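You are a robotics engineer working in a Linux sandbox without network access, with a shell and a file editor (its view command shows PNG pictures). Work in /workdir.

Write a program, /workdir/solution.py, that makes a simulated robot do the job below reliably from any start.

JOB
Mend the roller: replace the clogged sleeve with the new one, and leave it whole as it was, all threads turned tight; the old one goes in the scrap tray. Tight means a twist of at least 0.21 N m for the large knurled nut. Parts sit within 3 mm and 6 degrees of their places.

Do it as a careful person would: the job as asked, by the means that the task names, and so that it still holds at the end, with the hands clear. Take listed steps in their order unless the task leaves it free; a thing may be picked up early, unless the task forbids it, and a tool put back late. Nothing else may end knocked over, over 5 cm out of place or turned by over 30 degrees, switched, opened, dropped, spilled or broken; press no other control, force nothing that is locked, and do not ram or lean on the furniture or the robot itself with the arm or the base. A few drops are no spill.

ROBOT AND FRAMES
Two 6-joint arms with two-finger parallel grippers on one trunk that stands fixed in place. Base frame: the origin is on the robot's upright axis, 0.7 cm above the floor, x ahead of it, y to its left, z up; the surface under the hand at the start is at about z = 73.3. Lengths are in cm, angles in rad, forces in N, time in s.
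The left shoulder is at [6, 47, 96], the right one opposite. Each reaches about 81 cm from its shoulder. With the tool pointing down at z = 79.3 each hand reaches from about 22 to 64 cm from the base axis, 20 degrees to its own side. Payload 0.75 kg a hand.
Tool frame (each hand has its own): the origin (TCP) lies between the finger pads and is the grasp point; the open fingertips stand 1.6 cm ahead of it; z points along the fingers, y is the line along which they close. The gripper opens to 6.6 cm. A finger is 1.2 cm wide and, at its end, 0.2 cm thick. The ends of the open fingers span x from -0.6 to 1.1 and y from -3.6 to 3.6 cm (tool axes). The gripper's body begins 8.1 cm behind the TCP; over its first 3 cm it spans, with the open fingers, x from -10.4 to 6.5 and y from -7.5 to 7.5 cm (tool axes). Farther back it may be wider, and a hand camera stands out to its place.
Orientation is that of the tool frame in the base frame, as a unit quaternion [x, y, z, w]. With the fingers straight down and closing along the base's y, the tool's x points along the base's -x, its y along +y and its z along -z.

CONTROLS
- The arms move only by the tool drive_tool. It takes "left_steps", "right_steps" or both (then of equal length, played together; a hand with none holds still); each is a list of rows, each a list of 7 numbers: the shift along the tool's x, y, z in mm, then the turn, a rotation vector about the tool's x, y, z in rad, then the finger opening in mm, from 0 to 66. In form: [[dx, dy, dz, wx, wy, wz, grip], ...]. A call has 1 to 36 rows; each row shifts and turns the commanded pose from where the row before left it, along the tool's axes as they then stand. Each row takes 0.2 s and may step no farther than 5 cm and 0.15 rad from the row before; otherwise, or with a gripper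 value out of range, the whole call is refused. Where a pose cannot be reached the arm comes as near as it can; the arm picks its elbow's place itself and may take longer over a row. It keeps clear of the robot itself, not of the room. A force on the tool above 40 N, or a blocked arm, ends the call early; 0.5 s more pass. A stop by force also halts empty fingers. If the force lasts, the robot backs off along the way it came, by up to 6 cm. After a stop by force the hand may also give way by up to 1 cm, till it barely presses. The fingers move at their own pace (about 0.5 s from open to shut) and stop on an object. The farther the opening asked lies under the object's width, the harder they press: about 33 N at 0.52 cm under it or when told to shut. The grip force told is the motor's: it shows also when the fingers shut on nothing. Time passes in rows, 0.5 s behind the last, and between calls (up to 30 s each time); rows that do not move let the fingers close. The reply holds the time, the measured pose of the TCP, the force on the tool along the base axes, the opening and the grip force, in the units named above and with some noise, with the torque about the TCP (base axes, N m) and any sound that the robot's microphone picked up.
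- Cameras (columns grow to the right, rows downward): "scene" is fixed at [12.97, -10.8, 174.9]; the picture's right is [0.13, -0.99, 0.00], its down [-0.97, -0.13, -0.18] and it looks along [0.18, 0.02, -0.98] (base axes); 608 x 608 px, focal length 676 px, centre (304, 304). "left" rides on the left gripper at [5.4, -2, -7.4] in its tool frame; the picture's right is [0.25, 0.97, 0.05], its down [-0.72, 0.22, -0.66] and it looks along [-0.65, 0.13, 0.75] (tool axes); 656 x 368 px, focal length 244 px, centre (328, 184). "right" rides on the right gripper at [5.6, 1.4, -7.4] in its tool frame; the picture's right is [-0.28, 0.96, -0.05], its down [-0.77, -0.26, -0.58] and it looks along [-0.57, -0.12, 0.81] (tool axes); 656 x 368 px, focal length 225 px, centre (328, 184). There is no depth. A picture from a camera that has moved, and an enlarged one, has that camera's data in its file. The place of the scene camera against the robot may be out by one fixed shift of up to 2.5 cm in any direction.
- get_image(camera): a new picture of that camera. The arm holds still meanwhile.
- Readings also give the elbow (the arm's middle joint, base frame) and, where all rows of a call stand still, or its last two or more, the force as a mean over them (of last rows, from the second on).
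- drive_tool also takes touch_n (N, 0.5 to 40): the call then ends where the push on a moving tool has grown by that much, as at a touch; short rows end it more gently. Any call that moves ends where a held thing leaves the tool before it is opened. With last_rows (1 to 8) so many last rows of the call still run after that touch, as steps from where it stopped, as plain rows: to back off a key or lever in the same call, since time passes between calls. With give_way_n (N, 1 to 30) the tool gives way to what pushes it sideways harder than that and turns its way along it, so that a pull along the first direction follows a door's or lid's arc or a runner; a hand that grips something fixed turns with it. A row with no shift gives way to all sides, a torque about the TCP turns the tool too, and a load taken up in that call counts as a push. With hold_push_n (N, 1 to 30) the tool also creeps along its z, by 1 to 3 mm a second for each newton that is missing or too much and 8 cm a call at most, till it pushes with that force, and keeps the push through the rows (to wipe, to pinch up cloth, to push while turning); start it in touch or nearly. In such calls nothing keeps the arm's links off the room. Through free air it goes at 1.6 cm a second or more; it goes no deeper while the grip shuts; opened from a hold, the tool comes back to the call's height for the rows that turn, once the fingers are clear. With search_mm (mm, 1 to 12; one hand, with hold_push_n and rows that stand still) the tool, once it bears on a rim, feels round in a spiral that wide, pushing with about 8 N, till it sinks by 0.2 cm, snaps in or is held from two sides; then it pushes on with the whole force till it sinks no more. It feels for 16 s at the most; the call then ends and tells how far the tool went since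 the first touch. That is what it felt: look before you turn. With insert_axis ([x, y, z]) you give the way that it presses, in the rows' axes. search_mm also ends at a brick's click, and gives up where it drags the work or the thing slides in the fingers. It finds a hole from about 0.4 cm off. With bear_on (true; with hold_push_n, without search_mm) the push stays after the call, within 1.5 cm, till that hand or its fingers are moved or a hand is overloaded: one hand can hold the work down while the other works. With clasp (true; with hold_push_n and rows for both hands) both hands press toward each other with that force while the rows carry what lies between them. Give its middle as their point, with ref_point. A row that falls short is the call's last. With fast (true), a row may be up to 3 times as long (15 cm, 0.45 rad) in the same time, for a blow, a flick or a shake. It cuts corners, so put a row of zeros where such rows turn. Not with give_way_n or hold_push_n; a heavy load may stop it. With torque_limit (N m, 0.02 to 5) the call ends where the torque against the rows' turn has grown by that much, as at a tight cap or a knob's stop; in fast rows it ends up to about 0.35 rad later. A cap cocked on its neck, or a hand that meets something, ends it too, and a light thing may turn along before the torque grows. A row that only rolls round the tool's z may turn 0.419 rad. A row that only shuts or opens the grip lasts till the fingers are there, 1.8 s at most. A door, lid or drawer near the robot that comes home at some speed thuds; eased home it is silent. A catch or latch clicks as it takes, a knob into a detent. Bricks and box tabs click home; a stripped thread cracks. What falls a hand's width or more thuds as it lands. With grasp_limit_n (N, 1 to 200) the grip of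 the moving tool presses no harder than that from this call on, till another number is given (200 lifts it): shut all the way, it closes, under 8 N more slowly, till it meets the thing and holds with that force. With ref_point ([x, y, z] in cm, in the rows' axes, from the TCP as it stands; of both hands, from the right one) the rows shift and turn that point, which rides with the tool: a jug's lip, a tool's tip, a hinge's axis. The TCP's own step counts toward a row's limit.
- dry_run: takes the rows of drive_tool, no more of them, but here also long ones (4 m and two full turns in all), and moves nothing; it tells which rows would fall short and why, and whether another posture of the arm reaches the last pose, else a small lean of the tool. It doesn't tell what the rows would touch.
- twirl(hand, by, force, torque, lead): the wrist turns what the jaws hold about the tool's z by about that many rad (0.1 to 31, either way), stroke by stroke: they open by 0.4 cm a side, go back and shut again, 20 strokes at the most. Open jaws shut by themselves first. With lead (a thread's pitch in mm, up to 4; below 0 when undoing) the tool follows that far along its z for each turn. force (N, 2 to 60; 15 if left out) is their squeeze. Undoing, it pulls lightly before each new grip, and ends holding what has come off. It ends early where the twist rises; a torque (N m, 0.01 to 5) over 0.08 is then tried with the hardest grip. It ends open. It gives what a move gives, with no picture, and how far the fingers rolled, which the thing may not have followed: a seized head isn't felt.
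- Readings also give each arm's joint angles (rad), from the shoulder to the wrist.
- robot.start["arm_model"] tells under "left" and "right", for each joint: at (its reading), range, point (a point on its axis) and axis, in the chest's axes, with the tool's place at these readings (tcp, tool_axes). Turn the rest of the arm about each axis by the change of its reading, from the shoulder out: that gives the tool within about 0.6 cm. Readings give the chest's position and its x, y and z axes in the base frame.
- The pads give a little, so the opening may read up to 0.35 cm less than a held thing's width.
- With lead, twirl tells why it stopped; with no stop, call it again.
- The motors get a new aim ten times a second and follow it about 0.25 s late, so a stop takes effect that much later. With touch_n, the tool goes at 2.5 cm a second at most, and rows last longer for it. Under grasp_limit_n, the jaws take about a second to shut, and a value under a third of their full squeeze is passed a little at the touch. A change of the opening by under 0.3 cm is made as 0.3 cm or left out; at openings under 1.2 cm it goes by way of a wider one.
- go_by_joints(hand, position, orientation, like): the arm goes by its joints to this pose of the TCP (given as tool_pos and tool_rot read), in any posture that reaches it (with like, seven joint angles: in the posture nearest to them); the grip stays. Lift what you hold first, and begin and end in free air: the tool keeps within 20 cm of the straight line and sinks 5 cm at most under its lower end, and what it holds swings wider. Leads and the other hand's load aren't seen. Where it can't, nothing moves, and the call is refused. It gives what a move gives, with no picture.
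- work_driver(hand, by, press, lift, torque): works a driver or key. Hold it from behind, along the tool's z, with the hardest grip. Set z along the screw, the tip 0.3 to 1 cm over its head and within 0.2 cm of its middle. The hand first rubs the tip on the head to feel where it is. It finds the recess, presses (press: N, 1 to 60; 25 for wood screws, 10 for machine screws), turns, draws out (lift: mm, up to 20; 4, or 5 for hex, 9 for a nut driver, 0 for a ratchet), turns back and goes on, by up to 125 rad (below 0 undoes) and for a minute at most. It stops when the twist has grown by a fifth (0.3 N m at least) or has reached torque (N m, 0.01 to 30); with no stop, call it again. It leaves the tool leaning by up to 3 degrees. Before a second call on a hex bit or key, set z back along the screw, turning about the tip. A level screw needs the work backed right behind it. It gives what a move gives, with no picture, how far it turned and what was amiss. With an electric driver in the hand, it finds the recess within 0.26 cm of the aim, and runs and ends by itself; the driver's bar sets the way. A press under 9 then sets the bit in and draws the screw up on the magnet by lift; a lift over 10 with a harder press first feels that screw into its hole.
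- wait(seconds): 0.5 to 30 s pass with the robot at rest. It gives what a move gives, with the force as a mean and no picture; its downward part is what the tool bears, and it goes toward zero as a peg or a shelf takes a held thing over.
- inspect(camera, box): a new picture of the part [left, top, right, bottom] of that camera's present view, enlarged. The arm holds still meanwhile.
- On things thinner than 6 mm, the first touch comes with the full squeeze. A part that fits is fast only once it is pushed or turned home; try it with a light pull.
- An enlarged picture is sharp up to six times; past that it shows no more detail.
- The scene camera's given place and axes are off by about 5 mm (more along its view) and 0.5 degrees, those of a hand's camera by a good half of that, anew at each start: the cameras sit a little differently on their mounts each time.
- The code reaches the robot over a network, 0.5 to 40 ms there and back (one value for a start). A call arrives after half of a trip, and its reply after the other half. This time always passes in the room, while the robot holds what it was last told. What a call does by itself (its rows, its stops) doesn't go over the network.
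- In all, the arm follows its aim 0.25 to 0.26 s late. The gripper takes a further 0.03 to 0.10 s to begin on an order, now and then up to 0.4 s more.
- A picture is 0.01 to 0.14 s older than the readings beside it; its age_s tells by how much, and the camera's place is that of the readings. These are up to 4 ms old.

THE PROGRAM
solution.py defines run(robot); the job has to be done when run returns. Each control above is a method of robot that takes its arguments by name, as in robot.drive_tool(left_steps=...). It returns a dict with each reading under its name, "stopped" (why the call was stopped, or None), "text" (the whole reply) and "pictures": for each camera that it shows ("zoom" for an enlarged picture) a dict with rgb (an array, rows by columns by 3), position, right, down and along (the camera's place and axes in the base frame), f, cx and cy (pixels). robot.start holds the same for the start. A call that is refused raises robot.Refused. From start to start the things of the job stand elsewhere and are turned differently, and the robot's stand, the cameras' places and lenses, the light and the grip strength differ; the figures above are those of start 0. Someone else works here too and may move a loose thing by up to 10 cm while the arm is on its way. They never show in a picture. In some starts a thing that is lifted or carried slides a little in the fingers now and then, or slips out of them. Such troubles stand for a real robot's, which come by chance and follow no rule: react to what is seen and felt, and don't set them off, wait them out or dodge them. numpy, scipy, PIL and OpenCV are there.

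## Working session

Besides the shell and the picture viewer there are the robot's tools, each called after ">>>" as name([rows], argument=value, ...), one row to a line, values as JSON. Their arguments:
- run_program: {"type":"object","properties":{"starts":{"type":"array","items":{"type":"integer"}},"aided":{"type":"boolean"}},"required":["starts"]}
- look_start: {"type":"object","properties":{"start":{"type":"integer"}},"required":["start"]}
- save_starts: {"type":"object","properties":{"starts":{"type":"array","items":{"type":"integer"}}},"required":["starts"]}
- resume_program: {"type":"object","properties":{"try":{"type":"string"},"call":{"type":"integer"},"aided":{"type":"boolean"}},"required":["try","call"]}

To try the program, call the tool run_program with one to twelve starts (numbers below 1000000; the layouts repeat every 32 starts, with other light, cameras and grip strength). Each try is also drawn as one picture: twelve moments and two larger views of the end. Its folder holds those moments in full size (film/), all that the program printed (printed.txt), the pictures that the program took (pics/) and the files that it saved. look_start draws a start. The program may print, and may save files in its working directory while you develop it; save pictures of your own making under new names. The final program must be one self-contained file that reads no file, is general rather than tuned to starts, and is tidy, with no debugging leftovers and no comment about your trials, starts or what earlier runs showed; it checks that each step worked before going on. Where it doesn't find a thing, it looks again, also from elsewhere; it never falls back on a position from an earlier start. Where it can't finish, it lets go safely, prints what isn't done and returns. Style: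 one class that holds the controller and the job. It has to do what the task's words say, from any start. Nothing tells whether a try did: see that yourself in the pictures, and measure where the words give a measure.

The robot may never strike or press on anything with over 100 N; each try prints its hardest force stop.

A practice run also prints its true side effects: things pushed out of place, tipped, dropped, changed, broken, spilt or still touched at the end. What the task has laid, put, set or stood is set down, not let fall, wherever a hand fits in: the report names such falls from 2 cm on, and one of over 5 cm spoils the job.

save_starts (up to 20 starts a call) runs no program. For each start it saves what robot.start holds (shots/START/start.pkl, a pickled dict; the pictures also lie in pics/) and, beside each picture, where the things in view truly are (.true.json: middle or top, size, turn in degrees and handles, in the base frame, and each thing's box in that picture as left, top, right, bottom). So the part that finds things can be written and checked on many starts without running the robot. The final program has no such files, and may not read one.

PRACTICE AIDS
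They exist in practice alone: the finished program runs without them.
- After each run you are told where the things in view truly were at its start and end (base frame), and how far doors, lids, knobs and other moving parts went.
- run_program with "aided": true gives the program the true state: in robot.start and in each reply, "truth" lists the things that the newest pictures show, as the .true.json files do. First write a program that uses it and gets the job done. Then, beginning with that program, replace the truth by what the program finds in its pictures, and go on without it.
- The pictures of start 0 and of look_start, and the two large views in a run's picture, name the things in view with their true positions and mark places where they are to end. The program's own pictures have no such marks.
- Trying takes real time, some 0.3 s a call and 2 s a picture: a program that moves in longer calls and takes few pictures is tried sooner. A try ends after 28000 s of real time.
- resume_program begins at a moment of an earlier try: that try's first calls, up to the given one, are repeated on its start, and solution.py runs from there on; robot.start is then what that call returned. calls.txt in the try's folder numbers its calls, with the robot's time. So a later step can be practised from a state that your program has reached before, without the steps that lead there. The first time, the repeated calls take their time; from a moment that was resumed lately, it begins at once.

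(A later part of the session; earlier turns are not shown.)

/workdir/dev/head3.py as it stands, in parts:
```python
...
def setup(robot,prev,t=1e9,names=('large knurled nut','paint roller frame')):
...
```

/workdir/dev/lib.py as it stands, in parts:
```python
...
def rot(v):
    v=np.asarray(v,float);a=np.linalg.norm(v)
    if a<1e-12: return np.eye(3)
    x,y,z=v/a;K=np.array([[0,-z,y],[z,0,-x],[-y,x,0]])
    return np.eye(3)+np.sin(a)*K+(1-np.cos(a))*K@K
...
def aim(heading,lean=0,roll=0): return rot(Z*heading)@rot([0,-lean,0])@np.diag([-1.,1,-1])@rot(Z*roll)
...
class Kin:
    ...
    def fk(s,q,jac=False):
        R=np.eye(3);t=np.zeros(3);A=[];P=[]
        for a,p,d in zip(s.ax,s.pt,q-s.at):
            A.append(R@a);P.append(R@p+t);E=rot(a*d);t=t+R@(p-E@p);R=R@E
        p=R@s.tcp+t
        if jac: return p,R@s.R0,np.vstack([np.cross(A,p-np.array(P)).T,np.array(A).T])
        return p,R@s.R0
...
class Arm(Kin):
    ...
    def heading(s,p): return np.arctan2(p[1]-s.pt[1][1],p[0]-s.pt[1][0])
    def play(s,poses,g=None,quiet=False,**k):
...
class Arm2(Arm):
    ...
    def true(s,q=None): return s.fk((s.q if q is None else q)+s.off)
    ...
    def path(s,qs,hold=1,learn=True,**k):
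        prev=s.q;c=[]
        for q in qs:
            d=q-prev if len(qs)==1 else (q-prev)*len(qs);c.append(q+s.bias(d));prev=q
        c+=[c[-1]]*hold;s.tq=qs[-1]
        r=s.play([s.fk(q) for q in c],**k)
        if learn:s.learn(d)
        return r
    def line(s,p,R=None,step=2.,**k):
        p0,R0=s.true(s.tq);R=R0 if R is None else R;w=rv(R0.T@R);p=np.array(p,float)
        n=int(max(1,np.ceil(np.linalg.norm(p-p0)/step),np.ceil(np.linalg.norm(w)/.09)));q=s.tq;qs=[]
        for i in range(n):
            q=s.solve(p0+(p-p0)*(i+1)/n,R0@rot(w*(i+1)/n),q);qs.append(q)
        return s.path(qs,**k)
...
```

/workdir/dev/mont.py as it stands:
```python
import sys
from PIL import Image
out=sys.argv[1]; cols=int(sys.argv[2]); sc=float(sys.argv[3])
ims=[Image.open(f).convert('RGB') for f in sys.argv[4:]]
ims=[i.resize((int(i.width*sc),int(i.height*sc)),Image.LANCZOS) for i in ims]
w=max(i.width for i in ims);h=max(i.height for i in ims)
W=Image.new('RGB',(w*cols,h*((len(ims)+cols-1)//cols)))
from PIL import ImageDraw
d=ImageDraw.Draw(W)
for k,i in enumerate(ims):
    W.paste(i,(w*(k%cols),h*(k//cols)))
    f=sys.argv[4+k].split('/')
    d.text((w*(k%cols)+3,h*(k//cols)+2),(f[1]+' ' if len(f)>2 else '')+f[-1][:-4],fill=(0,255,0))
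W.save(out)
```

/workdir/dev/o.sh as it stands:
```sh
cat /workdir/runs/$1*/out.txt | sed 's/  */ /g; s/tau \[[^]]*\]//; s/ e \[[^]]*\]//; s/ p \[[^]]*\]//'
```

```bash
cd /workdir && sh dev/o.sh 017; ls runs/017*/pics/*.png | xargs -n1 basename | tr '\n' ' '
```

```text
307.3 r dq [ -1 -21 -16 3 0 -2]  F [-6.8 -6.6 -4.9] w 2.72 33.5 
 true [40.357 -9.932 98.672] q5 -2.889 Tz 0.02 [('larnut', [40.5, -10.0, 97.9], 41.0, 1), ('paiame', [40.2, -2.4, 85.3], -88.0, 0)]
309.6 r dq [ 0 -20 -14 3 -3 6]  F [-3.6 -4.1 -2.5] w 2.72 32.4 
310.6 l dq [ 8 -27 -2 -30 6 31]  F [ 6.1 -8.4 -3. ] w 6.6 0.0 
313.9 r dq [-10 -14 -3 3 -1 -12]  F [4.9 6.6 0.6] w 2.72 33.3 
316.6 r dq [ 0 -2 -5 0 1 0]  F [0.7 2.2 3.7] w 2.72 32.9 
settle 0.8/1.3 0.7/0.2 [ -8 -25 -13 0 -1 -10] [ 5 -5 -4 4 2 5]
319.3 r dq [ -1 -1 -2 -11 -3 9]  F [0.4 2.4 3.5] w 2.72 32.4 
320.0 r dq [ -1 -15 -8 4 -4 -7]  F [ 0.5 0.4 -5.2] w 4.52 0.1 
321.5 r dq [ 4 -18 -17 -1 9 7]  F [-1.1 -0.4 -5.8] w 4.52 0.0 
323.9 r dq [ 2 -14 -20 1 4 1]  F [ 0.8 0.2 -5.7] w 4.52 0.1 
327.2 r dq [ 4 0 -34 2 9 -7]  F [-10.6 -10.6 -2.5] w 4.52 0.0 
328.4 r dq [ -2 -10 -13 -1 -1 0]  F [-0.2 -0.6 2.1] w 4.04 0.2 
331.3 r dq [ 0 -7 2 -1 -5 1]  F [-3.9 -1.7 3.7] w 4.04 0.6 
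settle 0.6/-0.2 [ -8 -18 -26 0 -3 -8] [ 4 -4 -1 4 7 5]
 true [40.538 -9.855 92.475] q5 -0.051 Tz -0.06 [('steush', [40.5, -9.9, 91.5], -88.0, 0), ('paiame', [40.2, -2.4, 85.3], -88.0, 0)]
333.1 r dq [ -2 -13 -11 -2 -3 -1]  F [-6.9 -5.6 0.2] w 2.08 8.5 
 true [40.46 -9.823 92.463] q5 -0.051 Tz -0.02 [('steush', [40.5, -10.0, 91.5], -85.0, 0), ('paiame', [40.2, -2.4, 85.3], -88.0, 0)]
334.7 r dq [ -3 -29 -23 -1 6 1]  F [-1.2 -0.8 -4.9] w 2.08 9.1 
 true [40.449 -9.801 93.037] q5 -0.051 Tz 0.06 [('steush', [40.5, -10.0, 91.9], -85.0, 0), ('paiame', [40.2, -2.4, 85.3], -88.0, 0)]
336.6 r dq [ -2 -37 -14 -2 -1 2]  F [-0.7 -0.9 -6. ] w 2.08 8.4 
 true [40.485 -9.762 94.375] q5 -0.051 Tz 0.06 [('steush', [40.6, -10.0, 93.3], -85.0, 1), ('paiame', [40.2, -2.4, 85.3], -88.0, 0)]
339.6 r dq [ -2 -35 -20 2 5 1]  F [ 1. 0.5 -6.1] w 2.08 8.5 
 true [40.545 -9.785 97.308] q5 -0.051 Tz 0.05 [('steush', [40.6, -10.0, 96.3], -85.0, 1), ('paiame', [40.2, -2.4, 85.3], -88.0, 0)]
342.8 r dq [ -4 -19 -3 2 -1 -4]  F [7. 5.8 1. ] w 2.08 8.6 
345.5 r dq [ 1 -4 2 1 -5 4]  F [1.4 0.9 3.6] w 2.08 8.6 
settle 1.7/1.1 0.9/0.7 0.9/0.7 0.9/0.7 0.9/0.7 1.1/0.7 [ -6 -19 -26 -3 -9 -6] [ 7 -4 6 4 7 14]
351.8 r dq [ -1 -4 2 -3 -10 1]  F [1. 1.6 4.3] w 2.08 8.6 
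353.0 r dq [ 0 -11 -10 -2 0 4]  F [-4.7 -3.1 0.9] w 3.96 0.0 
354.6 r dq [ 1 -20 -16 5 4 -3]  F [ 0.4 -0.3 -6.9] w 3.96 0.2 
356.9 r dq [ 3 -20 -16 2 -1 1]  F [ 1.2 0.1 -5.4] w 3.96 0.0 
358.1 r dq [ 0 -8 -6 1 0 3]  F [0.4 1.9 0.6] w 6.36 0.1 
361.2 r dq [ 8 -2 -27 -1 -1 -3]  F [-8.5 -7.9 -2.7] w 6.36 0.0 
364.6 r dq [ 2 -9 0 3 -5 0]  F [0.6 0.3 4. ] w 6.36 0.0 
settle 1.4/-4.6 3.5/0.3 1.7/-5.0 0.2/-2.5 1.0/-3.3 1.1/0.6 [ -4 -33 -15 -2 -5 -5] [ 4 -6 0 3 -1 14]
 true [40.472 -9.791 91.56 ] q5 -0.051 Tz 0.04 [('blusc2', [40.5, -9.9, 80.3], -88.0, 0), ('bluisc', [40.5, -9.9, 89.8], -88.0, 180), ('cloeve', [40.5, -9.9, 85.1], -88.0, 0), ('paiame', [40.2, -2.4, 85.3], -88.0, 0)]
370.4 r dq [ 0 -19 -7 1 -1 0]  F [3.1 2.7 0.8] w 4.88 0.0 
 true [40.499 -9.762 91.57 ] q5 -0.047 Tz 0.0 [('blusc2', [40.5, -9.9, 80.3], -88.0, 0), ('bluisc', [40.5, -9.9, 89.8], -88.0, 180), ('cloeve', [40.5, -9.9, 85.1], -88.0, 0), ('paiame', [40.2, -2.4, 85.3], -88.0, 0)]
371.6 r dq [ -2 -36 -13 2 -1 3]  F [ 1.1 1.9 -6.2] w 4.08 8.7 
 true [40.449 -9.788 91.886] q5 -0.047 Tz 0.04 [('blusc2', [40.5, -9.9, 80.3], -88.0, 0), ('bluisc', [40.5, -10.0, 90.0], -87.0, 180), ('cloeve', [40.5, -9.9, 85.1], -88.0, 0), ('paiame', [40.2, -2.4, 85.3], -88.0, 0)]
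372.8 r dq [ -3 -36 -14 0 0 4]  F [ 1.1 2.2 -6.1] w 4.08 8.4 
 true [40.414 -9.777 92.388] q5 -0.047 Tz 0.07 [('blusc2', [40.5, -9.9, 80.3], -88.0, 0), ('bluisc', [40.4, -10.0, 90.5], -87.0, 180), ('cloeve', [40.5, -9.9, 85.1], -88.0, 0), ('paiame', [40.2, -2.4, 85.3], -88.0, 0)]
374.3 r dq [ -4 -34 -16 3 2 1]  F [ 2. 2.6 -6.3] w 4.08 9.3 
 true [40.394 -9.775 93.404] q5 -0.045 Tz 0.11 [('blusc2', [40.5, -9.9, 80.3], -88.0, 0), ('bluisc', [40.4, -10.0, 91.5], -87.0, 180), ('cloeve', [40.5, -9.9, 85.1], -88.0, 0), ('paiame', [40.2, -2.4, 85.3], -88.0, 0)]
376.9 r dq [ -4 -33 -15 3 0 -6]  F [-0.3 1.4 -4.6] w 4.08 8.6 
 true [40.389 -9.782 95.974] q5 -0.038 Tz -0.07 [('blusc2', [40.5, -9.9, 80.3], -88.0, 0), ('bluisc', [40.4, -10.0, 94.1], -88.0, 180), ('cloeve', [40.5, -9.9, 85.1], -88.0, 0), ('paiame', [40.2, -2.4, 85.3], -88.0, 0)]
380.5 r dq [ -3 -32 -13 4 -6 -6]  F [-0.7 0.6 -5.9] w 4.08 8.3 
 true [ 40.365 -9.866 100.064] q5 -0.038 Tz -0.12 [('blusc2', [40.5, -9.9, 80.3], -88.0, 0), ('bluisc', [40.4, -10.1, 98.1], -88.0, 180), ('cloeve', [40.5, -9.9, 85.1], -88.0, 0), ('paiame', [40.2, -2.4, 85.3], -88.0, 0)]
383.4 r dq [ -4 -18 0 3 -2 -2]  F [4.9 5.6 1.4] w 4.08 8.6 
386.3 r dq [ 0 -5 3 9 -6 -4]  F [1.4 0.7 3.1] w 4.08 8.2 
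settle 1.4/0.8 0.3/-0.1 [ -4 -25 -15 0 -4 -5] [ 4 -5 1 3 -1 14]
388.5 r dq [ 0 2 -1 -3 -5 4]  F [-3.9 -3.3 9.3] w 4.08 8.5 
389.7 r dq [ 0 -16 -7 7 -2 -3]  F [ 1.7 1.6 -3.3] w 5.96 0.1 
391.2 r dq [ -2 -17 -23 5 6 -7]  F [ 0.5 -0.1 -7. ] w 5.96 0.1 
393.4 r dq [ -3 -18 -21 8 4 -7]  F [-0.5 -0.1 -6.2] w 5.96 0.0 
394.6 r dq [ 0 -12 -10 2 4 5]  F [3.8 3. 1. ] w 6.56 0.1 
397.3 r dq [ 5 -10 -17 2 -6 -2]  F [-6.7 -7.1 -0.5] w 6.56 0.0 
402.1 r dq [ 2 -5 -5 -19 -4 20]  F [0.7 2. 4.4] w 6.56 0.0 
settle 1.9/-0.9 0.3/0.2 [ -4 -19 -16 9 -4 -4] [ 4 -7 -2 12 -1 -1]
 true [40.485 -9.879 88.02 ] q5 -0.017 Tz 0.05 [('blusc2', [40.5, -9.9, 80.3], -88.0, 0), ('bluisc', [28.3, -26.4, 76.9], -93.0, 180), ('cloeve', [40.5, -9.9, 85.1], -88.0, 0), ('paiame', [40.2, -2.4, 85.3], -88.0, 0)]
404.0 r dq [ 0 -13 -10 9 -2 -8]  F [-0.8 0.8 1.1] w 5.4 0.0 
 true [40.49 -9.884 88.02 ] q5 -0.009 Tz -0.05 [('blusc2', [40.5, -9.9, 80.3], -88.0, 1), ('bluisc', [28.3, -26.4, 76.9], -93.0, 180), ('cloeve', [40.6, -10.0, 85.1], -88.0, 1), ('paiame', [40.2, -2.4, 85.3], -88.0, 0)]
405.2 r dq [ -1 -30 -16 3 3 -6]  F [-0.8 1.6 -6.1] w 5.04 8.1 
 true [40.421 -9.843 88.008] q5 -0.045 Tz -0.06 [('blusc2', [40.5, -9.9, 80.3], -88.0, 1), ('bluisc', [28.3, -26.4, 76.9], -93.0, 180), ('cloeve', [40.5, -10.0, 85.1], -87.0, 1), ('paiame', [40.2, -2.4, 85.3], -88.0, 0)]
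406.3 r dq [ 1 -33 -11 0 -8 2]  F [ 0.4 0.1 -7.1] w 5.0 9.6 
 true [40.48 -9.923 88.439] q5 -0.051 Tz 0.03 [('blusc2', [40.5, -9.9, 80.3], -87.0, 0), ('bluisc', [28.3, -26.4, 76.9], -93.0, 180), ('cloeve', [40.6, -10.1, 85.5], -87.0, 1), ('paiame', [40.2, -2.4, 85.3], -88.0, 0)]
407.9 r dq [ 1 -32 -15 18 -2 -13]  F [ 1.5 -0.5 -6.5] w 5.0 9.8 
 true [ 40.541 -10.019 89.385] q5 -0.038 Tz 0.04 [('blusc2', [40.5, -10.0, 80.3], -87.0, 0), ('bluisc', [28.3, -26.4, 76.9], -93.0, 180), ('cloeve', [40.6, -10.2, 86.5], -87.0, 1), ('paiame', [40.2, -2.4, 85.3], -88.0, 0)]
410.8 r dq [ 1 -30 -17 13 -5 -16]  F [-0.5 0.7 -6.6] w 5.0 9.5 
 true [ 40.467 -10.047 92.37 ] q5 -0.035 Tz -0.05 [('blusc2', [40.5, -10.0, 80.3], -87.0, 0), ('bluisc', [28.3, -26.4, 76.9], -93.0, 180), ('cloeve', [40.5, -10.2, 89.5], -88.0, 1), ('paiame', [40.2, -2.4, 85.3], -88.0, 0)]
415.0 r dq [ 1 -28 -23 6 3 -6]  F [ 0.7 0.3 -6.4] w 5.0 9.7 
 true [40.428 -9.976 97.312] q5 -0.045 Tz 0.07 [('blusc2', [40.5, -10.0, 80.3], -87.0, 0), ('bluisc', [28.3, -26.4, 76.9], -93.0, 180), ('cloeve', [40.5, -10.1, 94.4], -87.0, 1), ('paiame', [40.2, -2.4, 85.3], -88.0, 0)]
420.2 r dq [ 1 -27 -22 3 3 -1]  F [ 1.4 0.4 -6.4] w 5.0 9.5 
 true [ 40.488 -9.844 103.922] q5 -0.049 Tz -0.13 [('blusc2', [40.5, -10.0, 80.3], -87.0, 0), ('bluisc', [28.3, -26.4, 76.9], -93.0, 180), ('cloeve', [40.6, -9.9, 101.0], -87.0, 1), ('paiame', [40.2, -2.4, 85.3], -88.0, 0)]
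264_right.png 266_left.png 276_right.png 281_left.png 282_zoom.png 283_right.png 284_zoom.png 286_left.png 287_zoom.png 288_right.png 289_zoom.png 291_left.png 293_left.png 296_left.png 297_zoom.png 298_right.png 299_zoom.png 310_right.png 321_left.png 322_zoom.png 323_right.png 324_zoom.png 326_left.png 327_zoom.png 328_right.png 329_zoom.png 331_left.png 333_left.png 335_left.png 336_zoom.png 337_right.png 338_zoom.png 340_left.png 341_zoom.png 342_right.png 344_zoom.png 346_left.png 347_zoom.png 348_right.png 349_zoom.png 356_right.png 363_left.png 364_zoom.png 365_right.png 366_zoom.png 368_left.png 369_zoom.png 370_right.png 371_zoom.png 373_left.png 375_left.png 377_left.png 379_left.png 380_zoom.png 381_right.png 382_zoom.png 384_left.png 387_left.png 388_zoom.png 389_right.png 390_zoom.png 
```

```bash
cd /workdir && python3 dev/mont.py dev/m.png 3 .9 runs/017_start4/pics/{282_zoom,284_zoom,297_zoom,299_zoom,336_zoom,347_zoom,349_zoom,356_right,364_zoom,366_zoom,379_left,382_zoom,387_left,389_right,390_zoom}.png
```

```text
(no output)
```

View /workdir/dev/m.png

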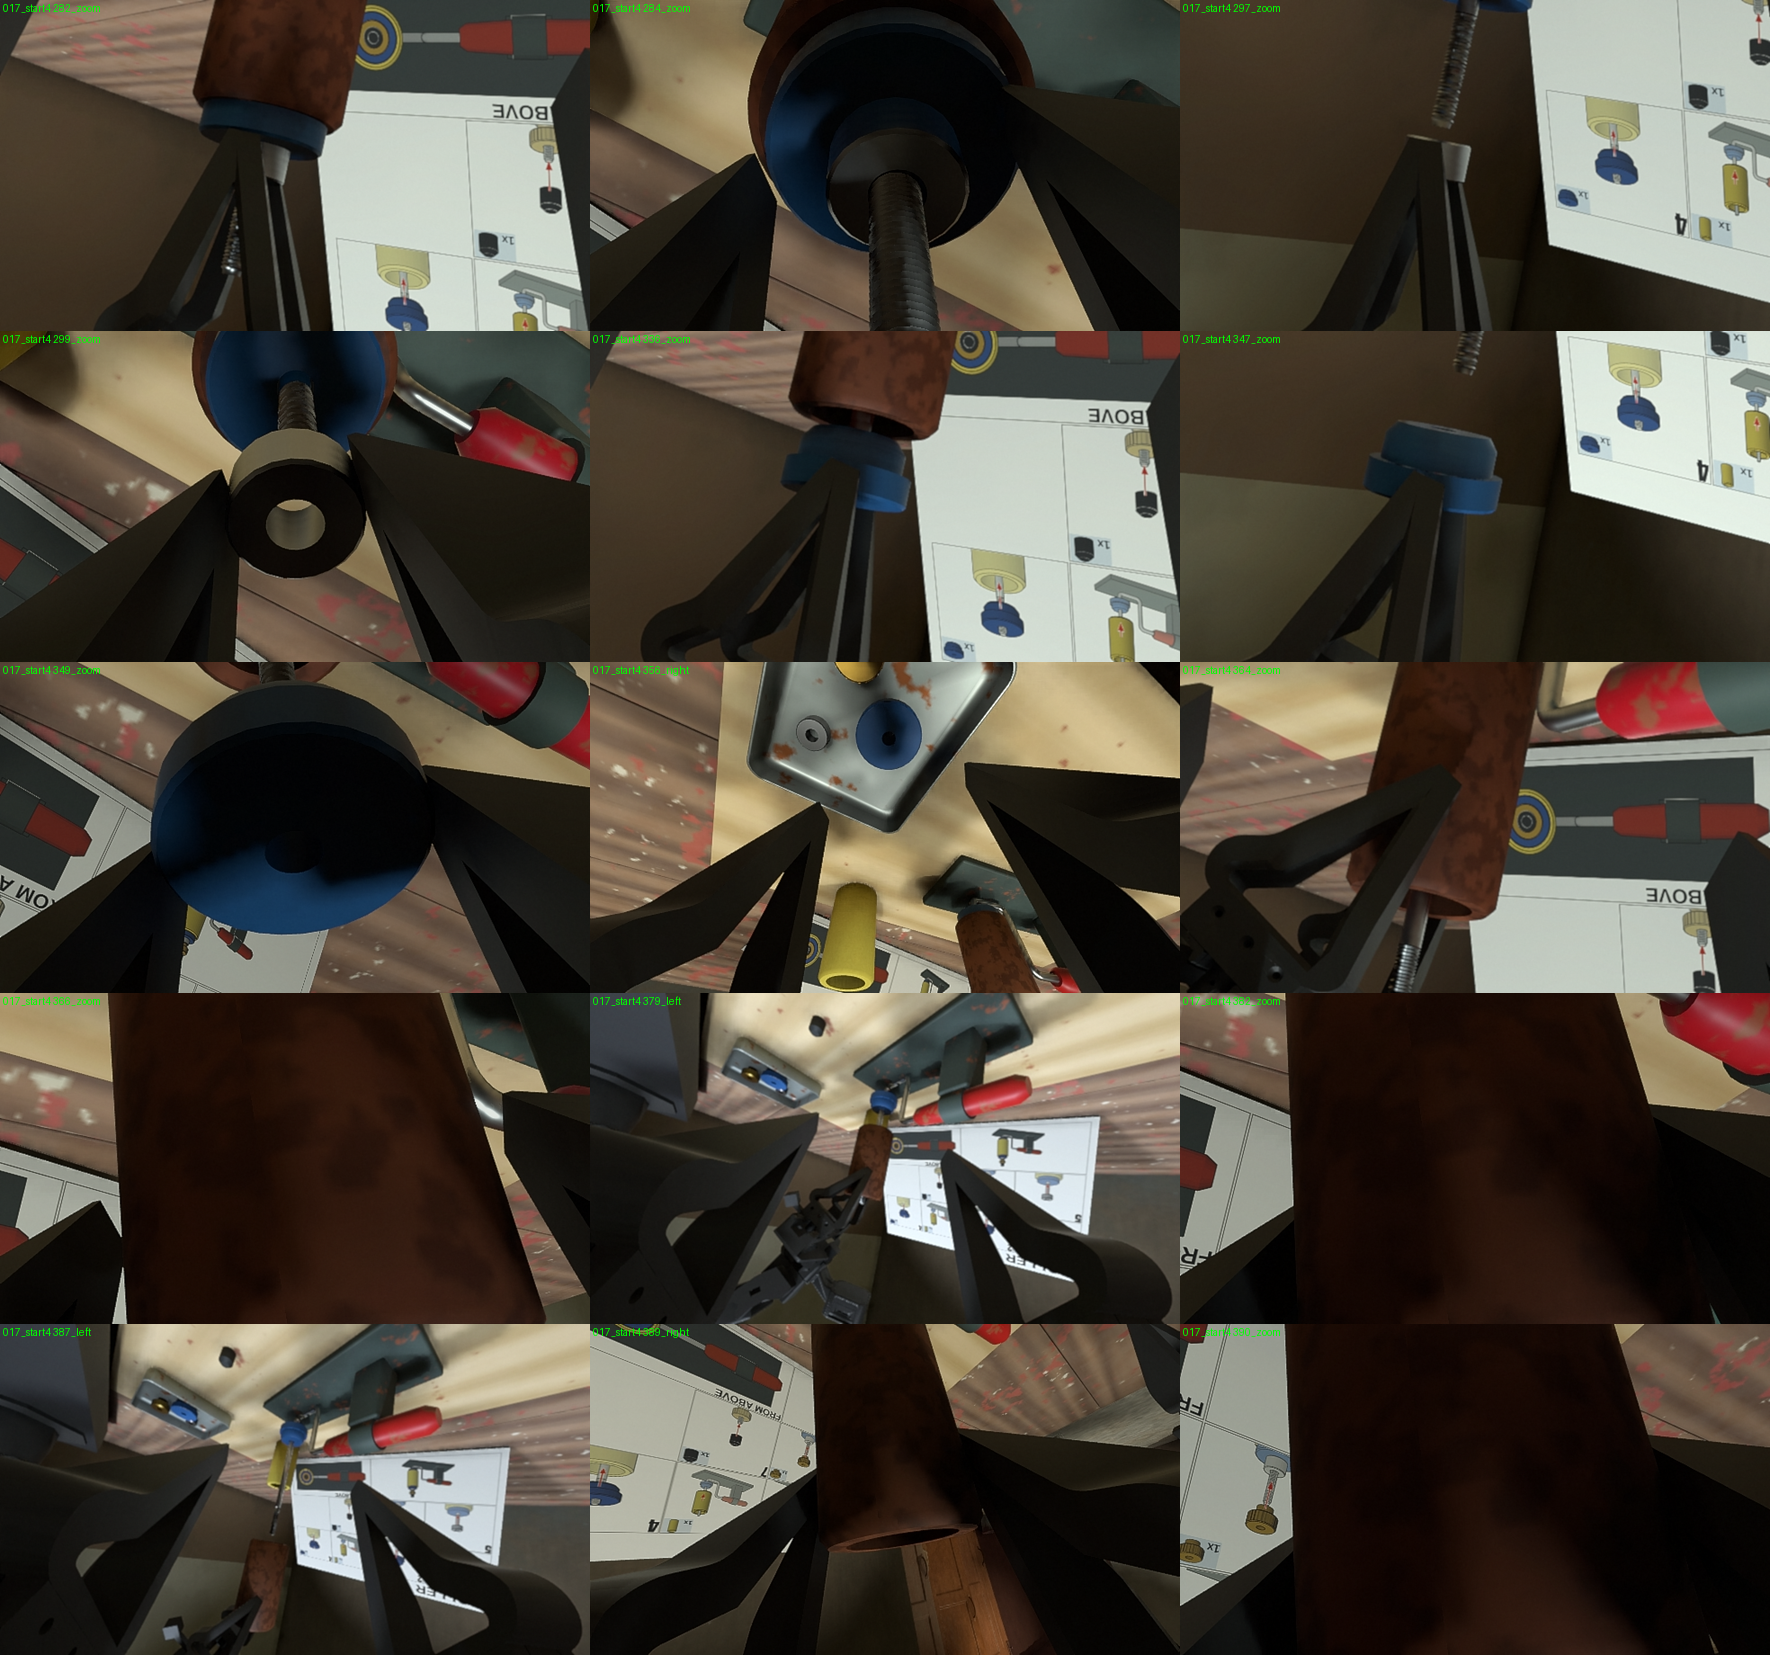

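```bash
cd /workdir && grep -E "^(299|349) " runs/017_start4/calls.txt; cp dev/head3.py solution.py; cat >> solution.py <<'EOF'
def job(robot):
    disc=robot.wait(seconds=.5)['t']>360
    names=['blue end disc' if disc else 'steel bush','paint roller frame']
    T,A,O,look=setup(robot,'017_start4',380.5 if disc else 339.6,names=names);A.g=0
    A.play([(A.cp,A.cR)],g=0,grasp_limit_n=200)
    lean=.25 if disc else 0;z0=95.25+(2.95 if disc else 1.62);c=np.array([40.48,-9.72,0]) if disc else np.array([40.47,-9.75,0])
    def to(p,settle=False,**k):
        p=np.array(p,float);A.line(p,aim(A.heading(p),lean,0),quiet=True,**k)
    for d in ([1,0,0],[0,1,0]):
      for o in (0,.07,-.07,.14,-.14,.21,-.21,.3,-.3):
        p=c+np.array(d)*o
        to(p+Z*(z0+1.8));to(p+Z*(z0+1.));to(p+Z*(z0+.6));to(p+Z*(z0+.3));h=[]
        for dz in (.1,-.1,-.3,-.5,-.7):
            to(p+Z*(z0+dz),learn=False);e=(A.true()[0]-c-Z*z0)*10;h.append('(%.1f %.1f %.1f|%.0f)'%(*e,A.F[2]))
            if A.F[2]>11:break
        print(d,o,*h);look(z=False)
EOF
```

```text
299 376.9 s get_image
```

>>> resume_program(try="017_start4", call=299, aided=true)

```text
start 4: the program crashed; ended at 386 s after 10 calls; force stops 0; side effects: rl plug1 is still touched; picture: runs/018_start4/film.png
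truly, at the start (base frame, cm): new sleeve middle [48.0, -21.4, 80.2], turned -70.0 degrees; blue end disc middle [40.5, -9.8, 89.8], turned -88.0 degrees; steel bush middle [40.5, -9.8, 91.5], turned -88.0 degrees; large knurled nut middle [40.5, -9.8, 93.0], turned -88.0 degrees; black tip cap middle [40.5, -9.8, 95.3], turned -88.0 degrees; clogged sleeve middle [40.5, -9.8, 85.1], turned -88.0 degrees; scrap top [28.2, -28.0, 75.8], turned 176.0 degrees; paint roller frame middle [40.2, -2.3, 85.3], turned -88.0 degrees; scrap tray middle [28.2, -28.0, 76.7], turned 176.0 degrees; roller job board middle [35.6, -9.1, 75.0], turned -93.0 degrees
truly, at the end (base frame, cm): blue end disc middle [40.5, -9.9, 80.3], turned -88.0 degrees; new sleeve middle [48.0, -21.4, 80.2], turned -70.0 degrees; blue end disc middle [40.5, -9.9, 92.0], turned -87.0 degrees; steel bush middle [30.6, -31.1, 76.4], turned -100.0 degrees; large knurled nut middle [25.1, -29.8, 76.8], turned -127.0 degrees; black tip cap middle [28.5, -10.0, 76.3], turned -88.0 degrees; clogged sleeve middle [40.5, -9.9, 85.1], turned -88.0 degrees; scrap top [28.3, -28.1, 75.8], turned 176.0 degrees; paint roller frame middle [40.2, -2.4, 85.3], turned -88.0 degrees; roller job board middle [35.6, -9.1, 75.0], turned -93.0 degrees; scrap tray middle [28.3, -28.1, 76.7], turned 176.0 degrees; roller leaflet middle [69.5, -11.3, 87.8], turned -106.0 degrees
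Traceback (most recent call last):
  File "solution.py", line 5, in run
    try: job(robot)
         ~~~^^^^^^^
  File "solution.py", line 37, in job
    to(p+Z*(z0+dz),learn=False);e=(A.true()[0]-c-Z*z0)*10;h.append('(%.1f %.1f %.1f|%.0f)'%(*e,A.F[2]))
    ~~^^^^^^^^^^^^^^^^^^^^^^^^^
  File "solution.py", line 31, in to
    p=np.array(p,float);A.line(p,aim(A.heading(p),lean,0),quiet=True,**k)
                        ~~~~~~^^^^^^^^^^^^^^^^^^^^^^^^^^^^^^^^^^^^^^^^^^^
  File "/workdir/dev/lib.py", line 108, in line
    return s.path(qs,**k)
           ~~~~~~^^^^^^^^
  File "/workdir/dev/lib.py", line 100, in path
    r=s.play([s.fk(q) for q in c],**k)
  File "/workdir/dev/lib.py", line 56, in play
    d=s.r.drive_tool(**{s.h+'_steps':rows[i:i+36]},**k)
Refused: row 1 steps farther than a row can; nothing moved
```

>>> resume_program(try="017_start4", call=349, aided=true)

```text
refused: call: 1 to 346 in that try
```

```bash
cd /workdir && sh dev/o.sh 018 | sed 's/true.*Tz//'; sh dev/o.sh 019| sed 's/true.*Tz//'
```

```text
379.2 r dq [ -3 -55 -112 2 120 -6]  F [-1.1 -0.4 -4.3] w 4.04 31.7 cat: '/workdir/runs/019*/out.txt': No such file or directory
```

```bash
cd /workdir && grep -E " (339.6|380.5) " runs/017_start4/calls.txt
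```

```text
255 339.6 s drive_tool
256 339.6 s get_image
257 339.6 s inspect
303 380.5 s drive_tool
304 380.5 s get_image
```

>>> resume_program(try="017_start4", call=256, aided=true)

```text
start 4: the program ran to its end; ended at 488 s after 176 calls; force stops 0; side effects: rl bush is still touched; picture: runs/019_start4/film.png
truly, at the start (base frame, cm): new sleeve middle [48.0, -21.4, 80.2], turned -70.0 degrees; blue end disc middle [40.5, -9.8, 89.8], turned -88.0 degrees; steel bush middle [40.5, -9.8, 91.5], turned -88.0 degrees; large knurled nut middle [40.5, -9.8, 93.0], turned -88.0 degrees; black tip cap middle [40.5, -9.8, 95.3], turned -88.0 degrees; clogged sleeve middle [40.5, -9.8, 85.1], turned -88.0 degrees; scrap top [28.2, -28.0, 75.8], turned 176.0 degrees; paint roller frame middle [40.2, -2.3, 85.3], turned -88.0 degrees; scrap tray middle [28.2, -28.0, 76.7], turned 176.0 degrees; roller job board middle [35.6, -9.1, 75.0], turned -93.0 degrees
truly, at the end (base frame, cm): blue end disc middle [40.5, -9.9, 80.3], turned -88.0 degrees; new sleeve middle [48.1, -21.4, 80.2], turned -70.0 degrees; blue end disc middle [40.5, -9.9, 89.8], turned -88.0 degrees; steel bush middle [40.5, -10.2, 95.8], turned -85.0 degrees; large knurled nut middle [25.1, -29.8, 76.8], turned -127.0 degrees; black tip cap middle [28.5, -10.0, 76.3], turned -88.0 degrees; clogged sleeve middle [40.5, -9.9, 85.1], turned -88.0 degrees; scrap top [28.3, -28.0, 75.8], turned 176.0 degrees; paint roller frame middle [40.3, -2.4, 85.3], turned -88.0 degrees; roller job board middle [35.6, -9.1, 75.0], turned -93.0 degrees; scrap tray middle [28.3, -28.0, 76.7], turned 176.0 degrees; roller leaflet middle [69.5, -11.3, 87.8], turned -106.0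 degrees
```

>>> resume_program(try="017_start4", call=304, aided=true)

```text
start 4: the program ran to its end; ended at 533 s after 180 calls; force stops 0; side effects: rl plug1 is still touched; picture: runs/020_start4/film.png
truly, at the start (base frame, cm): new sleeve middle [48.0, -21.4, 80.2], turned -70.0 degrees; blue end disc middle [40.5, -9.8, 89.8], turned -88.0 degrees; steel bush middle [40.5, -9.8, 91.5], turned -88.0 degrees; large knurled nut middle [40.5, -9.8, 93.0], turned -88.0 degrees; black tip cap middle [40.5, -9.8, 95.3], turned -88.0 degrees; clogged sleeve middle [40.5, -9.8, 85.1], turned -88.0 degrees; scrap top [28.2, -28.0, 75.8], turned 176.0 degrees; paint roller frame middle [40.2, -2.3, 85.3], turned -88.0 degrees; scrap tray middle [28.2, -28.0, 76.7], turned 176.0 degrees; roller job board middle [35.6, -9.1, 75.0], turned -93.0 degrees
truly, at the end (base frame, cm): blue end disc middle [40.5, -9.9, 80.3], turned -88.0 degrees; new sleeve middle [48.0, -21.4, 80.2], turned -70.0 degrees; blue end disc middle [40.6, -10.1, 96.3], turned -88.0 degrees; steel bush middle [30.6, -31.1, 76.4], turned -100.0 degrees; large knurled nut middle [25.1, -29.8, 76.8], turned -127.0 degrees; black tip cap middle [28.5, -10.0, 76.3], turned -88.0 degrees; clogged sleeve middle [40.5, -9.9, 85.1], turned -88.0 degrees; scrap top [28.3, -28.1, 75.8], turned 176.0 degrees; paint roller frame middle [40.2, -2.4, 85.3], turned -88.0 degrees; roller job board middle [35.6, -9.1, 75.0], turned -93.0 degrees; scrap tray middle [28.3, -28.1, 76.7], turned 176.0 degrees; roller leaflet middle [69.5, -11.3, 87.8], turned -106.0 degrees
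```

```bash
cd /workdir && ls runs | tail -3; for r in $(ls runs | tail -2); do sh dev/o.sh $r | sed 's/true.*Tz//'; done
```

```text
018_start4
019_start4
020_start4
341.9 r dq [ -2 -29 -17 2 0 1]  F [-3. -1.6 -4.3] w 2.0 31.6 
[1, 0, 0] 0 (-0.4 0.7 1.2|0) (1.0 0.2 0.6|2) (-0.3 0.0 -1.2|1) (-0.8 -0.6 -6.3|-1) (-0.3 0.0 -8.4|3)
  -0.07 [('steush', [40.5, -9.9, 94.9], -85.0, 0), ('paiame', [40.2, -2.4, 85.3], -88.0, 0)]
[1, 0, 0] 0.07 (1.7 0.1 -0.5|2) (1.6 -0.0 0.5|2) (1.9 -0.3 -0.1|7) (2.2 -0.2 -0.1|13)
  -0.05 [('steush', [40.7, -9.9, 95.8], -85.0, 1), ('paiame', [40.2, -2.4, 85.3], -88.0, 0)]
[1, 0, 0] -0.07 (-1.1 -0.1 -0.5|3) (-0.4 0.6 -1.1|-1) (-1.2 -0.2 -6.5|2) (-1.2 -0.2 -6.5|-1) (-0.3 0.8 -6.5|2)
  -0.08 [('steush', [40.5, -9.8, 95.2], -85.0, 1), ('paiame', [40.2, -2.4, 85.3], -88.0, 0)]
[1, 0, 0] 0.14 (1.2 0.1 1.2|4) (0.4 0.2 -1.1|6) (1.0 0.2 -1.1|5) (0.6 -0.2 -2.7|3) (0.1 0.5 -6.3|4)
  -0.04 [('steush', [40.6, -9.9, 95.1], -85.0, 0), ('paiame', [40.2, -2.4, 85.3], -88.0, 0)]
[1, 0, 0] -0.14 (-1.7 0.2 0.5|2) (-0.9 -0.6 -3.4|0) (-0.9 -0.6 -3.4|-2) (-1.1 -0.7 -6.4|2) (-1.4 -0.4 -7.3|-3)
  0.06 [('steush', [40.4, -10.0, 95.0], -85.0, 0), ('paiame', [40.2, -2.4, 85.3], -88.0, 0)]
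[1, 0, 0] 0.21 (2.7 -0.3 0.1|2) (2.5 -0.0 0.1|8) (2.5 -0.0 0.1|9) (2.7 0.3 0.1|13)
  0.01 [('steush', [40.8, -9.9, 95.8], -85.0, 1), ('paiame', [40.2, -2.4, 85.3], -88.0, 0)]
[1, 0, 0] -0.21 (-2.3 0.1 0.9|3) (-2.4 0.0 0.4|6) (-2.4 -0.0 0.7|6) (-2.4 -0.0 0.7|8) (-2.1 0.3 0.7|10)
  0.0 [('steush', [40.3, -9.9, 95.8], -85.0, 1), ('paiame', [40.2, -2.4, 85.3], -88.0, 0)]
[1, 0, 0] 0.3 (2.2 -0.0 -0.1|9) (2.3 -0.1 -0.1|-1) (3.2 0.1 -0.5|12)
  -0.05 [('steush', [40.8, -9.9, 95.8], -85.0, 1), ('paiame', [40.2, -2.4, 85.3], -88.0, 0)]
[1, 0, 0] -0.3 (-3.2 -0.9 -0.1|-2) (-2.6 -0.2 1.9|2) (-2.8 -0.5 -0.9|6) (-2.6 -0.2 0.2|11) (-2.2 0.2 -0.1|13)
  -0.02 [('steush', [40.3, -9.9, 95.8], -85.0, 1), ('paiame', [40.2, -2.4, 85.3], -88.0, 0)]
[0, 1, 0] 0 (-0.2 0.1 1.0|-2) (0.7 1.1 1.0|1) (0.6 1.0 -0.5|1) (0.4 0.7 -0.2|1) (-0.2 1.0 -6.4|3)
  -0.08 [('steush', [40.5, -9.8, 95.2], -85.0, 1), ('paiame', [40.2, -2.4, 85.3], -88.0, 0)]
[0, 1, 0] 0.07 (0.1 0.4 2.0|1) (0.3 1.0 1.4|4) (-0.1 0.5 -3.1|-1) (0.5 0.3 -2.6|1) (0.3 0.9 -4.1|5)
  -0.01 [('steush', [40.5, -9.8, 95.4], -85.0, 0), ('paiame', [40.2, -2.4, 85.3], -88.0, 0)]
[0, 1, 0] -0.07 (0.5 -0.6 2.0|-1) (0.3 -0.8 -1.0|2) (0.0 -0.8 -3.7|3) (0.2 -0.6 -5.8|3) (-0.1 -0.9 -8.5|2)
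  -0.12 [('steush', [40.5, -10.0, 94.9], -85.0, 0), ('paiame', [40.2, -2.4, 85.3], -88.0, 0)]
[0, 1, 0] 0.14 (-0.4 0.9 -2.4|-4) (0.0 1.1 -1.0|-2) (-0.0 1.1 -2.2|4) (0.2 1.3 -3.7|4) (0.0 1.1 -7.3|2)
  -0.06 [('steush', [40.6, -9.8, 95.1], -85.0, 0), ('paiame', [40.2, -2.4, 85.3], -88.0, 0)]
[0, 1, 0] -0.14 (1.2 -1.0 2.0|-0) (0.7 -1.0 0.8|4) (1.1 -0.5 0.5|2) (1.4 -1.1 -0.1|7) (1.2 -0.4 -0.1|10)
  0.0 [('steush', [40.7, -10.0, 95.8], -85.0, 1), ('paiame', [40.2, -2.4, 85.3], -88.0, 0)]
[0, 1, 0] 0.21 (0.3 3.0 1.0|2) (0.5 3.1 0.6|7) (0.5 3.1 -0.0|7) (0.5 3.1 -0.0|10) (0.5 3.1 -0.0|11)
  0.02 [('steush', [40.6, -9.6, 95.8], -85.0, 1), ('paiame', [40.2, -2.4, 85.3], -88.0, 0)]
[0, 1, 0] -0.21 (0.3 -2.3 0.5|4) (-0.3 -2.9 0.2|3) (0.0 -2.6 0.2|9) (0.3 -2.3 0.2|13)
  -0.01 [('steush', [40.5, -10.2, 95.8], -85.0, 0), ('paiame', [40.3, -2.4, 85.3], -88.0, 0)]
[0, 1, 0] 0.3 (-0.3 2.5 0.6|-1) (-0.0 2.8 0.6|1) (0.5 3.4 0.6|8) (0.5 3.4 -0.3|9) (0.6 3.6 -0.5|13)
  0.04 [('steush', [40.6, -9.6, 95.8], -85.0, 0), ('paiame', [40.3, -2.4, 85.3], -88.0, 0)]
[0, 1, 0] -0.3 (0.0 -2.6 1.9|3) (-0.1 -2.7 -0.3|7) (0.1 -2.5 0.3|8) (0.6 -2.6 0.3|14)
  -0.07 [('steush', [40.5, -10.2, 95.8], -85.0, 1), ('paiame', [40.3, -2.4, 85.3], -88.0, 0)]
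382.8 r dq [ -3 -30 -11 4 -1 -6]  F [7.3 7.3 0.7] w 4.04 31.7 
[1, 0, 0] 0 (-0.8 0.5 1.3|2) (-0.7 -0.5 -0.9|3) (-0.8 0.3 -3.3|4) (-0.3 -0.7 -6.0|0) (-0.3 -0.7 -7.4|2)
  -0.04 [('bluisc', [40.5, -10.0, 95.6], -87.0, 180), ('paiame', [40.2, -2.4, 85.3], -88.0, 0)]
[1, 0, 0] 0.07 (1.5 -0.3 1.6|2) (1.1 -0.1 -0.6|4) (2.0 -0.4 -0.5|6) (1.6 -0.2 0.2|12)
  0.21 [('bluisc', [40.7, -9.9, 96.3], -87.0, 179), ('paiame', [40.2, -2.4, 85.3], -88.0, 0)]
[1, 0, 0] -0.07 (-1.4 -1.1 0.5|-2) (-0.8 0.3 -1.2|4) (-1.1 -0.1 -2.4|1) (-0.4 -0.6 -6.5|0) (-0.4 0.7 -6.0|1)
  -0.05 [('bluisc', [40.4, -9.9, 95.7], -87.0, 180), ('paiame', [40.2, -2.4, 85.3], -88.0, 0)]
[1, 0, 0] 0.14 (0.9 -0.1 -2.0|2) (0.5 -0.5 -0.7|-5) (0.4 0.6 -4.4|5) (0.7 0.4 -5.4|0) (0.7 0.9 -7.0|2)
  0.02 [('bluisc', [40.6, -9.9, 95.7], -87.0, 180), ('paiame', [40.2, -2.4, 85.3], -88.0, 0)]
[1, 0, 0] -0.14 (-1.4 -0.4 -0.4|3) (-1.1 -0.8 -0.9|-2) (-1.2 -0.4 -6.5|4) (-1.1 -0.3 -5.9|-1) (-0.9 -0.6 -5.9|-0)
  0.05 [('bluisc', [40.4, -10.0, 95.7], -87.0, 180), ('paiame', [40.2, -2.4, 85.3], -88.0, 0)]
[1, 0, 0] 0.21 (3.1 -0.0 0.9|-3) (1.9 -1.3 -0.7|3) (2.4 0.0 -0.4|4) (2.7 0.3 -0.3|11)
  0.0 [('bluisc', [40.8, -9.9, 96.3], -88.0, 179), ('paiame', [40.2, -2.4, 85.3], -88.0, 0)]
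[1, 0, 0] -0.21 (-1.9 1.2 1.7|4) (-1.9 1.2 1.4|-1) (-1.6 0.9 0.3|3) (-1.3 1.2 -0.6|8) (-1.0 1.5 -0.1|13)
  -0.06 [('bluisc', [40.4, -9.7, 96.3], -87.0, 179), ('paiame', [40.2, -2.4, 85.3], -88.0, 0)]
[1, 0, 0] 0.3 (2.7 0.0 0.1|1) (2.4 0.5 0.1|2) (3.4 0.8 0.1|4) (3.7 1.1 0.0|10) (3.7 1.1 0.0|11)
  -0.02 [('bluisc', [40.9, -9.9, 96.3], -88.0, 179), ('paiame', [40.2, -2.4, 85.3], -88.0, 0)]
[1, 0, 0] -0.3 (-1.3 -0.2 1.3|3) (-1.6 -0.6 0.4|5) (-0.4 -0.1 -3.7|4) (-1.2 -1.0 -4.6|0) (-1.1 -0.9 -7.0|0)
  0.03 [('bluisc', [40.4, -10.0, 95.7], -87.0, 179), ('paiame', [40.2, -2.4, 85.3], -88.0, 0)]
[0, 1, 0] 0 (0.1 -0.3 -0.3|1) (-0.6 1.4 0.4|1) (0.6 1.0 -4.4|0) (0.5 0.9 -5.6|0) (0.3 0.7 -7.1|2)
  -0.05 [('bluisc', [40.5, -9.9, 95.6], -88.0, 180), ('paiame', [40.2, -2.4, 85.3], -88.0, 0)]
[0, 1, 0] 0.07 (-0.2 0.7 -1.1|0) (-0.1 0.8 -2.7|-0) (-0.1 0.9 -2.5|2) (0.4 0.6 -3.9|-1) (-0.0 0.4 -7.7|4)
  -0.05 [('bluisc', [40.5, -9.9, 95.5], -88.0, 179), ('paiame', [40.2, -2.4, 85.3], -88.0, 0)]
[0, 1, 0] -0.07 (0.4 -0.9 0.9|2) (-0.2 -1.3 -3.9|0) (-0.2 -0.8 -3.8|-3) (-0.6 -0.5 -6.4|2) (-0.5 -0.4 -8.3|3)
  0.08 [('bluisc', [40.5, -10.0, 95.4], -88.0, 180), ('paiame', [40.2, -2.4, 85.3], -88.0, 0)]
[0, 1, 0] 0.14 (0.7 0.3 -0.5|3) (-0.4 0.5 -2.1|2) (0.2 0.4 -3.7|3) (0.4 0.6 -4.4|4) (-0.2 0.8 -8.5|4)
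  -0.01 [('bluisc', [40.5, -9.9, 95.4], -87.0, 179), ('paiame', [40.2, -2.4, 85.3], -88.0, 0)]
[0, 1, 0] -0.14 (0.2 -1.7 1.6|5) (0.6 -1.2 0.3|4) (0.1 -1.0 -3.2|3) (0.2 -0.9 -7.4|-0) (0.1 -1.0 -8.0|-1)
  0.15 [('bluisc', [40.5, -10.0, 95.5], -88.0, 180), ('paiame', [40.2, -2.4, 85.3], -88.0, 0)]
[0, 1, 0] 0.21 (-0.0 2.4 0.8|3) (0.7 1.9 0.7|7) (0.6 1.9 -0.2|8) (1.3 2.3 0.0|11) (1.3 2.3 -0.6|12)
  0.06 [('bluisc', [40.6, -9.7, 96.3], -88.0, 179), ('paiame', [40.2, -2.4, 85.3], -88.0, 0)]
[0, 1, 0] -0.21 (0.1 -2.3 0.9|3) (-0.3 -2.2 0.1|3) (0.4 -1.6 -0.2|5) (0.3 -1.2 -4.7|4) (-0.7 -0.7 -6.4|2)
  0.02 [('bluisc', [40.5, -10.0, 95.6], -88.0, 179), ('paiame', [40.2, -2.4, 85.3], -88.0, 0)]
[0, 1, 0] 0.3 (0.3 3.0 3.0|2) (0.5 2.9 0.4|3) (0.5 2.9 0.4|5) (0.6 3.0 0.4|8) (0.8 3.3 -0.1|11)
  0.0 [('bluisc', [40.6, -9.6, 96.3], -87.0, 180), ('paiame', [40.2, -2.4, 85.3], -88.0, 0)]
[0, 1, 0] -0.3 (0.1 -2.8 -0.1|4) (0.2 -2.6 0.1|6) (0.2 -2.6 0.1|7) (0.9 -1.9 0.4|10) (1.4 -1.3 0.6|11)
  0.02 [('bluisc', [40.6, -10.1, 96.3], -88.0, 179), ('paiame', [40.2, -2.4, 85.3], -88.0, 0)]
```

```bash
cd /workdir && cat > /tmp/a.py <<'EOF'
import sys;sys.path.insert(0,'dev')
from lib import *
for s in (0,7,20):
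  st=pickle.load(open(f'shots/{s}/start.pkl','rb'))
  print(st['chest position'],st['chest axes'])
  for h in ('left','right'):
    k=Kin(st['arm_model'][h],np.zeros(3))
    R=np.eye(3);t=np.zeros(3)
    for a,p,d in zip(k.ax,k.pt,-k.at):
        print(R@a,R@p+t);E=rot(a*d);t=t+R@(p-E@p);R=R@E
    print(*k.fk(np.zeros(6)));
print(k.rng,st['arm_model']['left'],st.keys())
EOF
python3 /tmp/a.py; cat dev/reach.py | head -30
```

```text
[-0.01, -0.02, 96.0] [[1.0, 0.0, 0.0], [0.0, 1.0, 0.0], [0.0, 0.0, 1.0]]
[ 0.  0. -1.] [ 6.  47.  -4.8]
[-0.  1.  0.] [ 6. 47.  0.]
[-0.  1.  0.] [11.954 46.996 30.001]
[ 0.  0. -1.] [11.957 47.001 49.999]
[-0.  1.  0.] [11.949 46.997 60.   ]
[ 0.  0. -1.] [11.947 46.999 70.483]
[11.936 47.    79.975] [[ 1.     0.001 -0.001]
 [-0.001  1.     0.   ]
 [ 0.001 -0.     1.   ]]
[0. 0. 1.] [  6.   -47.    -4.81]
[-0.  1.  0.] [  6. -47.   0.]
[-0.  1. -0.] [ 11.952 -46.999  30.003]
[-0. -0.  1.] [ 11.956 -46.999  50.   ]
[0. 1. 0.] [ 11.948 -47.     59.999]
[-0.  0.  1.] [ 11.938 -46.998  70.471]
[ 11.937 -47.004  79.973] [[ 1.    -0.001 -0.001]
 [ 0.001  1.     0.   ]
 [ 0.001 -0.     1.   ]]
[-0.02, -0.01, 96.01] [[1.0, 0.0, 0.0], [0.0, 1.0, 0.0], [0.0, 0.0, 1.0]]
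[ 0.  0. -1.] [ 6.   47.   -4.81]
[0. 1. 0.] [ 6. 47.  0.]
[ 0.  1. -0.] [11.958 46.995 29.998]
[-0. -0. -1.] [11.953 47.003 50.003]
[0. 1. 0.] [11.955 47.003 60.002]
[ 0. -0. -1.] [11.96  46.997 70.475]
[11.95  46.997 79.977] [[ 1.     0.001 -0.001]
 [-0.001  1.     0.   ]
 [ 0.001 -0.     1.   ]]
[0. 0. 1.] [  6.  -47.   -4.8]
[-0.  1.  0.] [  6. -47.   0.]
[-0.  1. -0.] [ 11.95  -47.001  30.001]
[-0.  0.  1.] [ 11.952 -47.002  50.005]
[-0.  1. -0.] [ 11.946 -47.003  60.   ]
[-0.  0.  1.] [ 11.94  -47.001  70.473]
[ 11.939 -47.     79.975] [[ 1.    -0.001 -0.001]
 [ 0.001  1.     0.   ]
 [ 0.001 -0.     1.   ]]
[-0.0, 0.01, 96.0] [[1.0, 0.0, 0.0], [0.0, 1.0, 0.0], [0.0, 0.0, 1.0]]
[ 0.  0. -1.] [ 6.   47.   -4.81]
[0. 1. 0.] [ 6. 47.  0.]
[0. 1. 0.] [11.954 46.999 30.002]
[-0.  0. -1.] [11.958 46.998 50.   ]
[0. 1. 0.] [11.959 46.998 59.999]
[-0.  0. -1.] [11.956 46.996 70.471]
[11.945 47.    79.973] [[ 1.     0.001 -0.001]
 [-0.001  1.    -0.   ]
 [ 0.001  0.     1.   ]]
[0. 0. 1.] [  6.  -47.   -4.8]
[0. 1. 0.] [  6. -47.   0.]
[ 0.  1. -0.] [ 11.949 -46.998  29.994]
[-0.  0.  1.] [ 11.947 -47.005  50.003]
[ 0.  1. -0.] [ 11.95  -46.999  60.001]
[-0.  0.  1.] [ 11.945 -46.999  70.473]
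[ 11.942 -47.003  79.976] [[ 1.    -0.001 -0.001]
 [ 0.001  1.     0.   ]
 [ 0.001 -0.     1.   ]]
[[-3.054  3.054]
 [-1.815  1.222]
 [ 0.035  3.107]
 [-3.054  3.054]
 [-1.833  2.199]
 [-3.054  3.054]] {'at': [1.04301, 0.19583, 0.0, 1.08158, -0.00017, 1.88548, 1.03882], 'range': [[-3.05433, 3.05433], [-1.81514, 1.22173], [0.0, 0.0], [0.03491, 3.10669], [-3.05433, 3.05433], [-1.8326, 2.19911], [-3.05433, 3.05433]], 'point': [[6.0, 47.0, -4.81], [6.0, 47.0, 0.0], [6.0, 47.0, 0.0], [11.88, 36.91, 28.27], [21.52, 20.37, 34.05], [26.34, 12.1, 36.94], [26.23, 12.29, 26.47]], 'axis': [[0.0, 0.0, -1.0], [0.864, 0.5036, 0.0], [0.0, 0.0, 0.0], [0.864, 0.5036, 0.0], [-0.482, 0.8271, -0.2892], [0.8639, 0.5036, 0.0002], [0.0106, -0.0185, 0.9998]], 'slides': [False, False, False, False, False, False, False], 'tcp': [26.14, 12.47, 16.97], 'tool_axes': [[-0.9999, 0.0033, 0.0099], [0.0035, 0.9998, 0.0185], [-0.0098, 0.0185, -0.9998]]} dict_keys(['stopped', 'text', 't', 'left_tool_pos', 'left_tool_rot', 'left_wrist_force', 'left_torque', 'left_gripper_width', 'left_finger_force', 'left_joint angles', 'left_elbow', 'right_tool_pos', 'right_tool_rot', 'right_wrist_force', 'right_torque', 'right_gripper_width', 'right_finger_force', 'right_joint angles', 'right_elbow', 'chest position', 'chest axes', 'pictures', 'arm_model'])
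import json,pickle,numpy as np
for s in range(32):
    T={}
    for c in ['scene','left','right']:
        for t in json.load(open(f'shots/{s}/pics/000_{c}.true.json'))['things']: T[t['name']]=t
    def D(n):
        if n not in T: return '   -     -  '
        c=T[n]['centre'];return 'L%.1f R%.1f'%(np.hypot(c[0]-6,c[1]-47),np.hypot(c[0]-6,c[1]+47))
    tip=T['paint roller frame']['foot_top_z'][1];c=T['black tip cap']['centre']
    d=min(np.hypot(c[0]-6,c[1]-47),np.hypot(c[0]-6,c[1]+47))
    n=T['large knurled nut'];b=T.get('steel bush')
    print(s,'axle',D('black tip cap'),'tip',tip,'wrist dist at tip-1.5: %.1f  tip+1.5: %.1f'%(np.hypot(d,tip-1.5-76),np.hypot(d,tip+1.5-76)),'new',D('new sleeve'),'tray',D('scrap tray'),'dia',T['clogged sleeve']['size'][0],'nutgap',b and round(n['foot_top_z'][0]-b['foot_top_z'][1],1),(n['yaw']-T['paint roller frame']['yaw'])%360)
```

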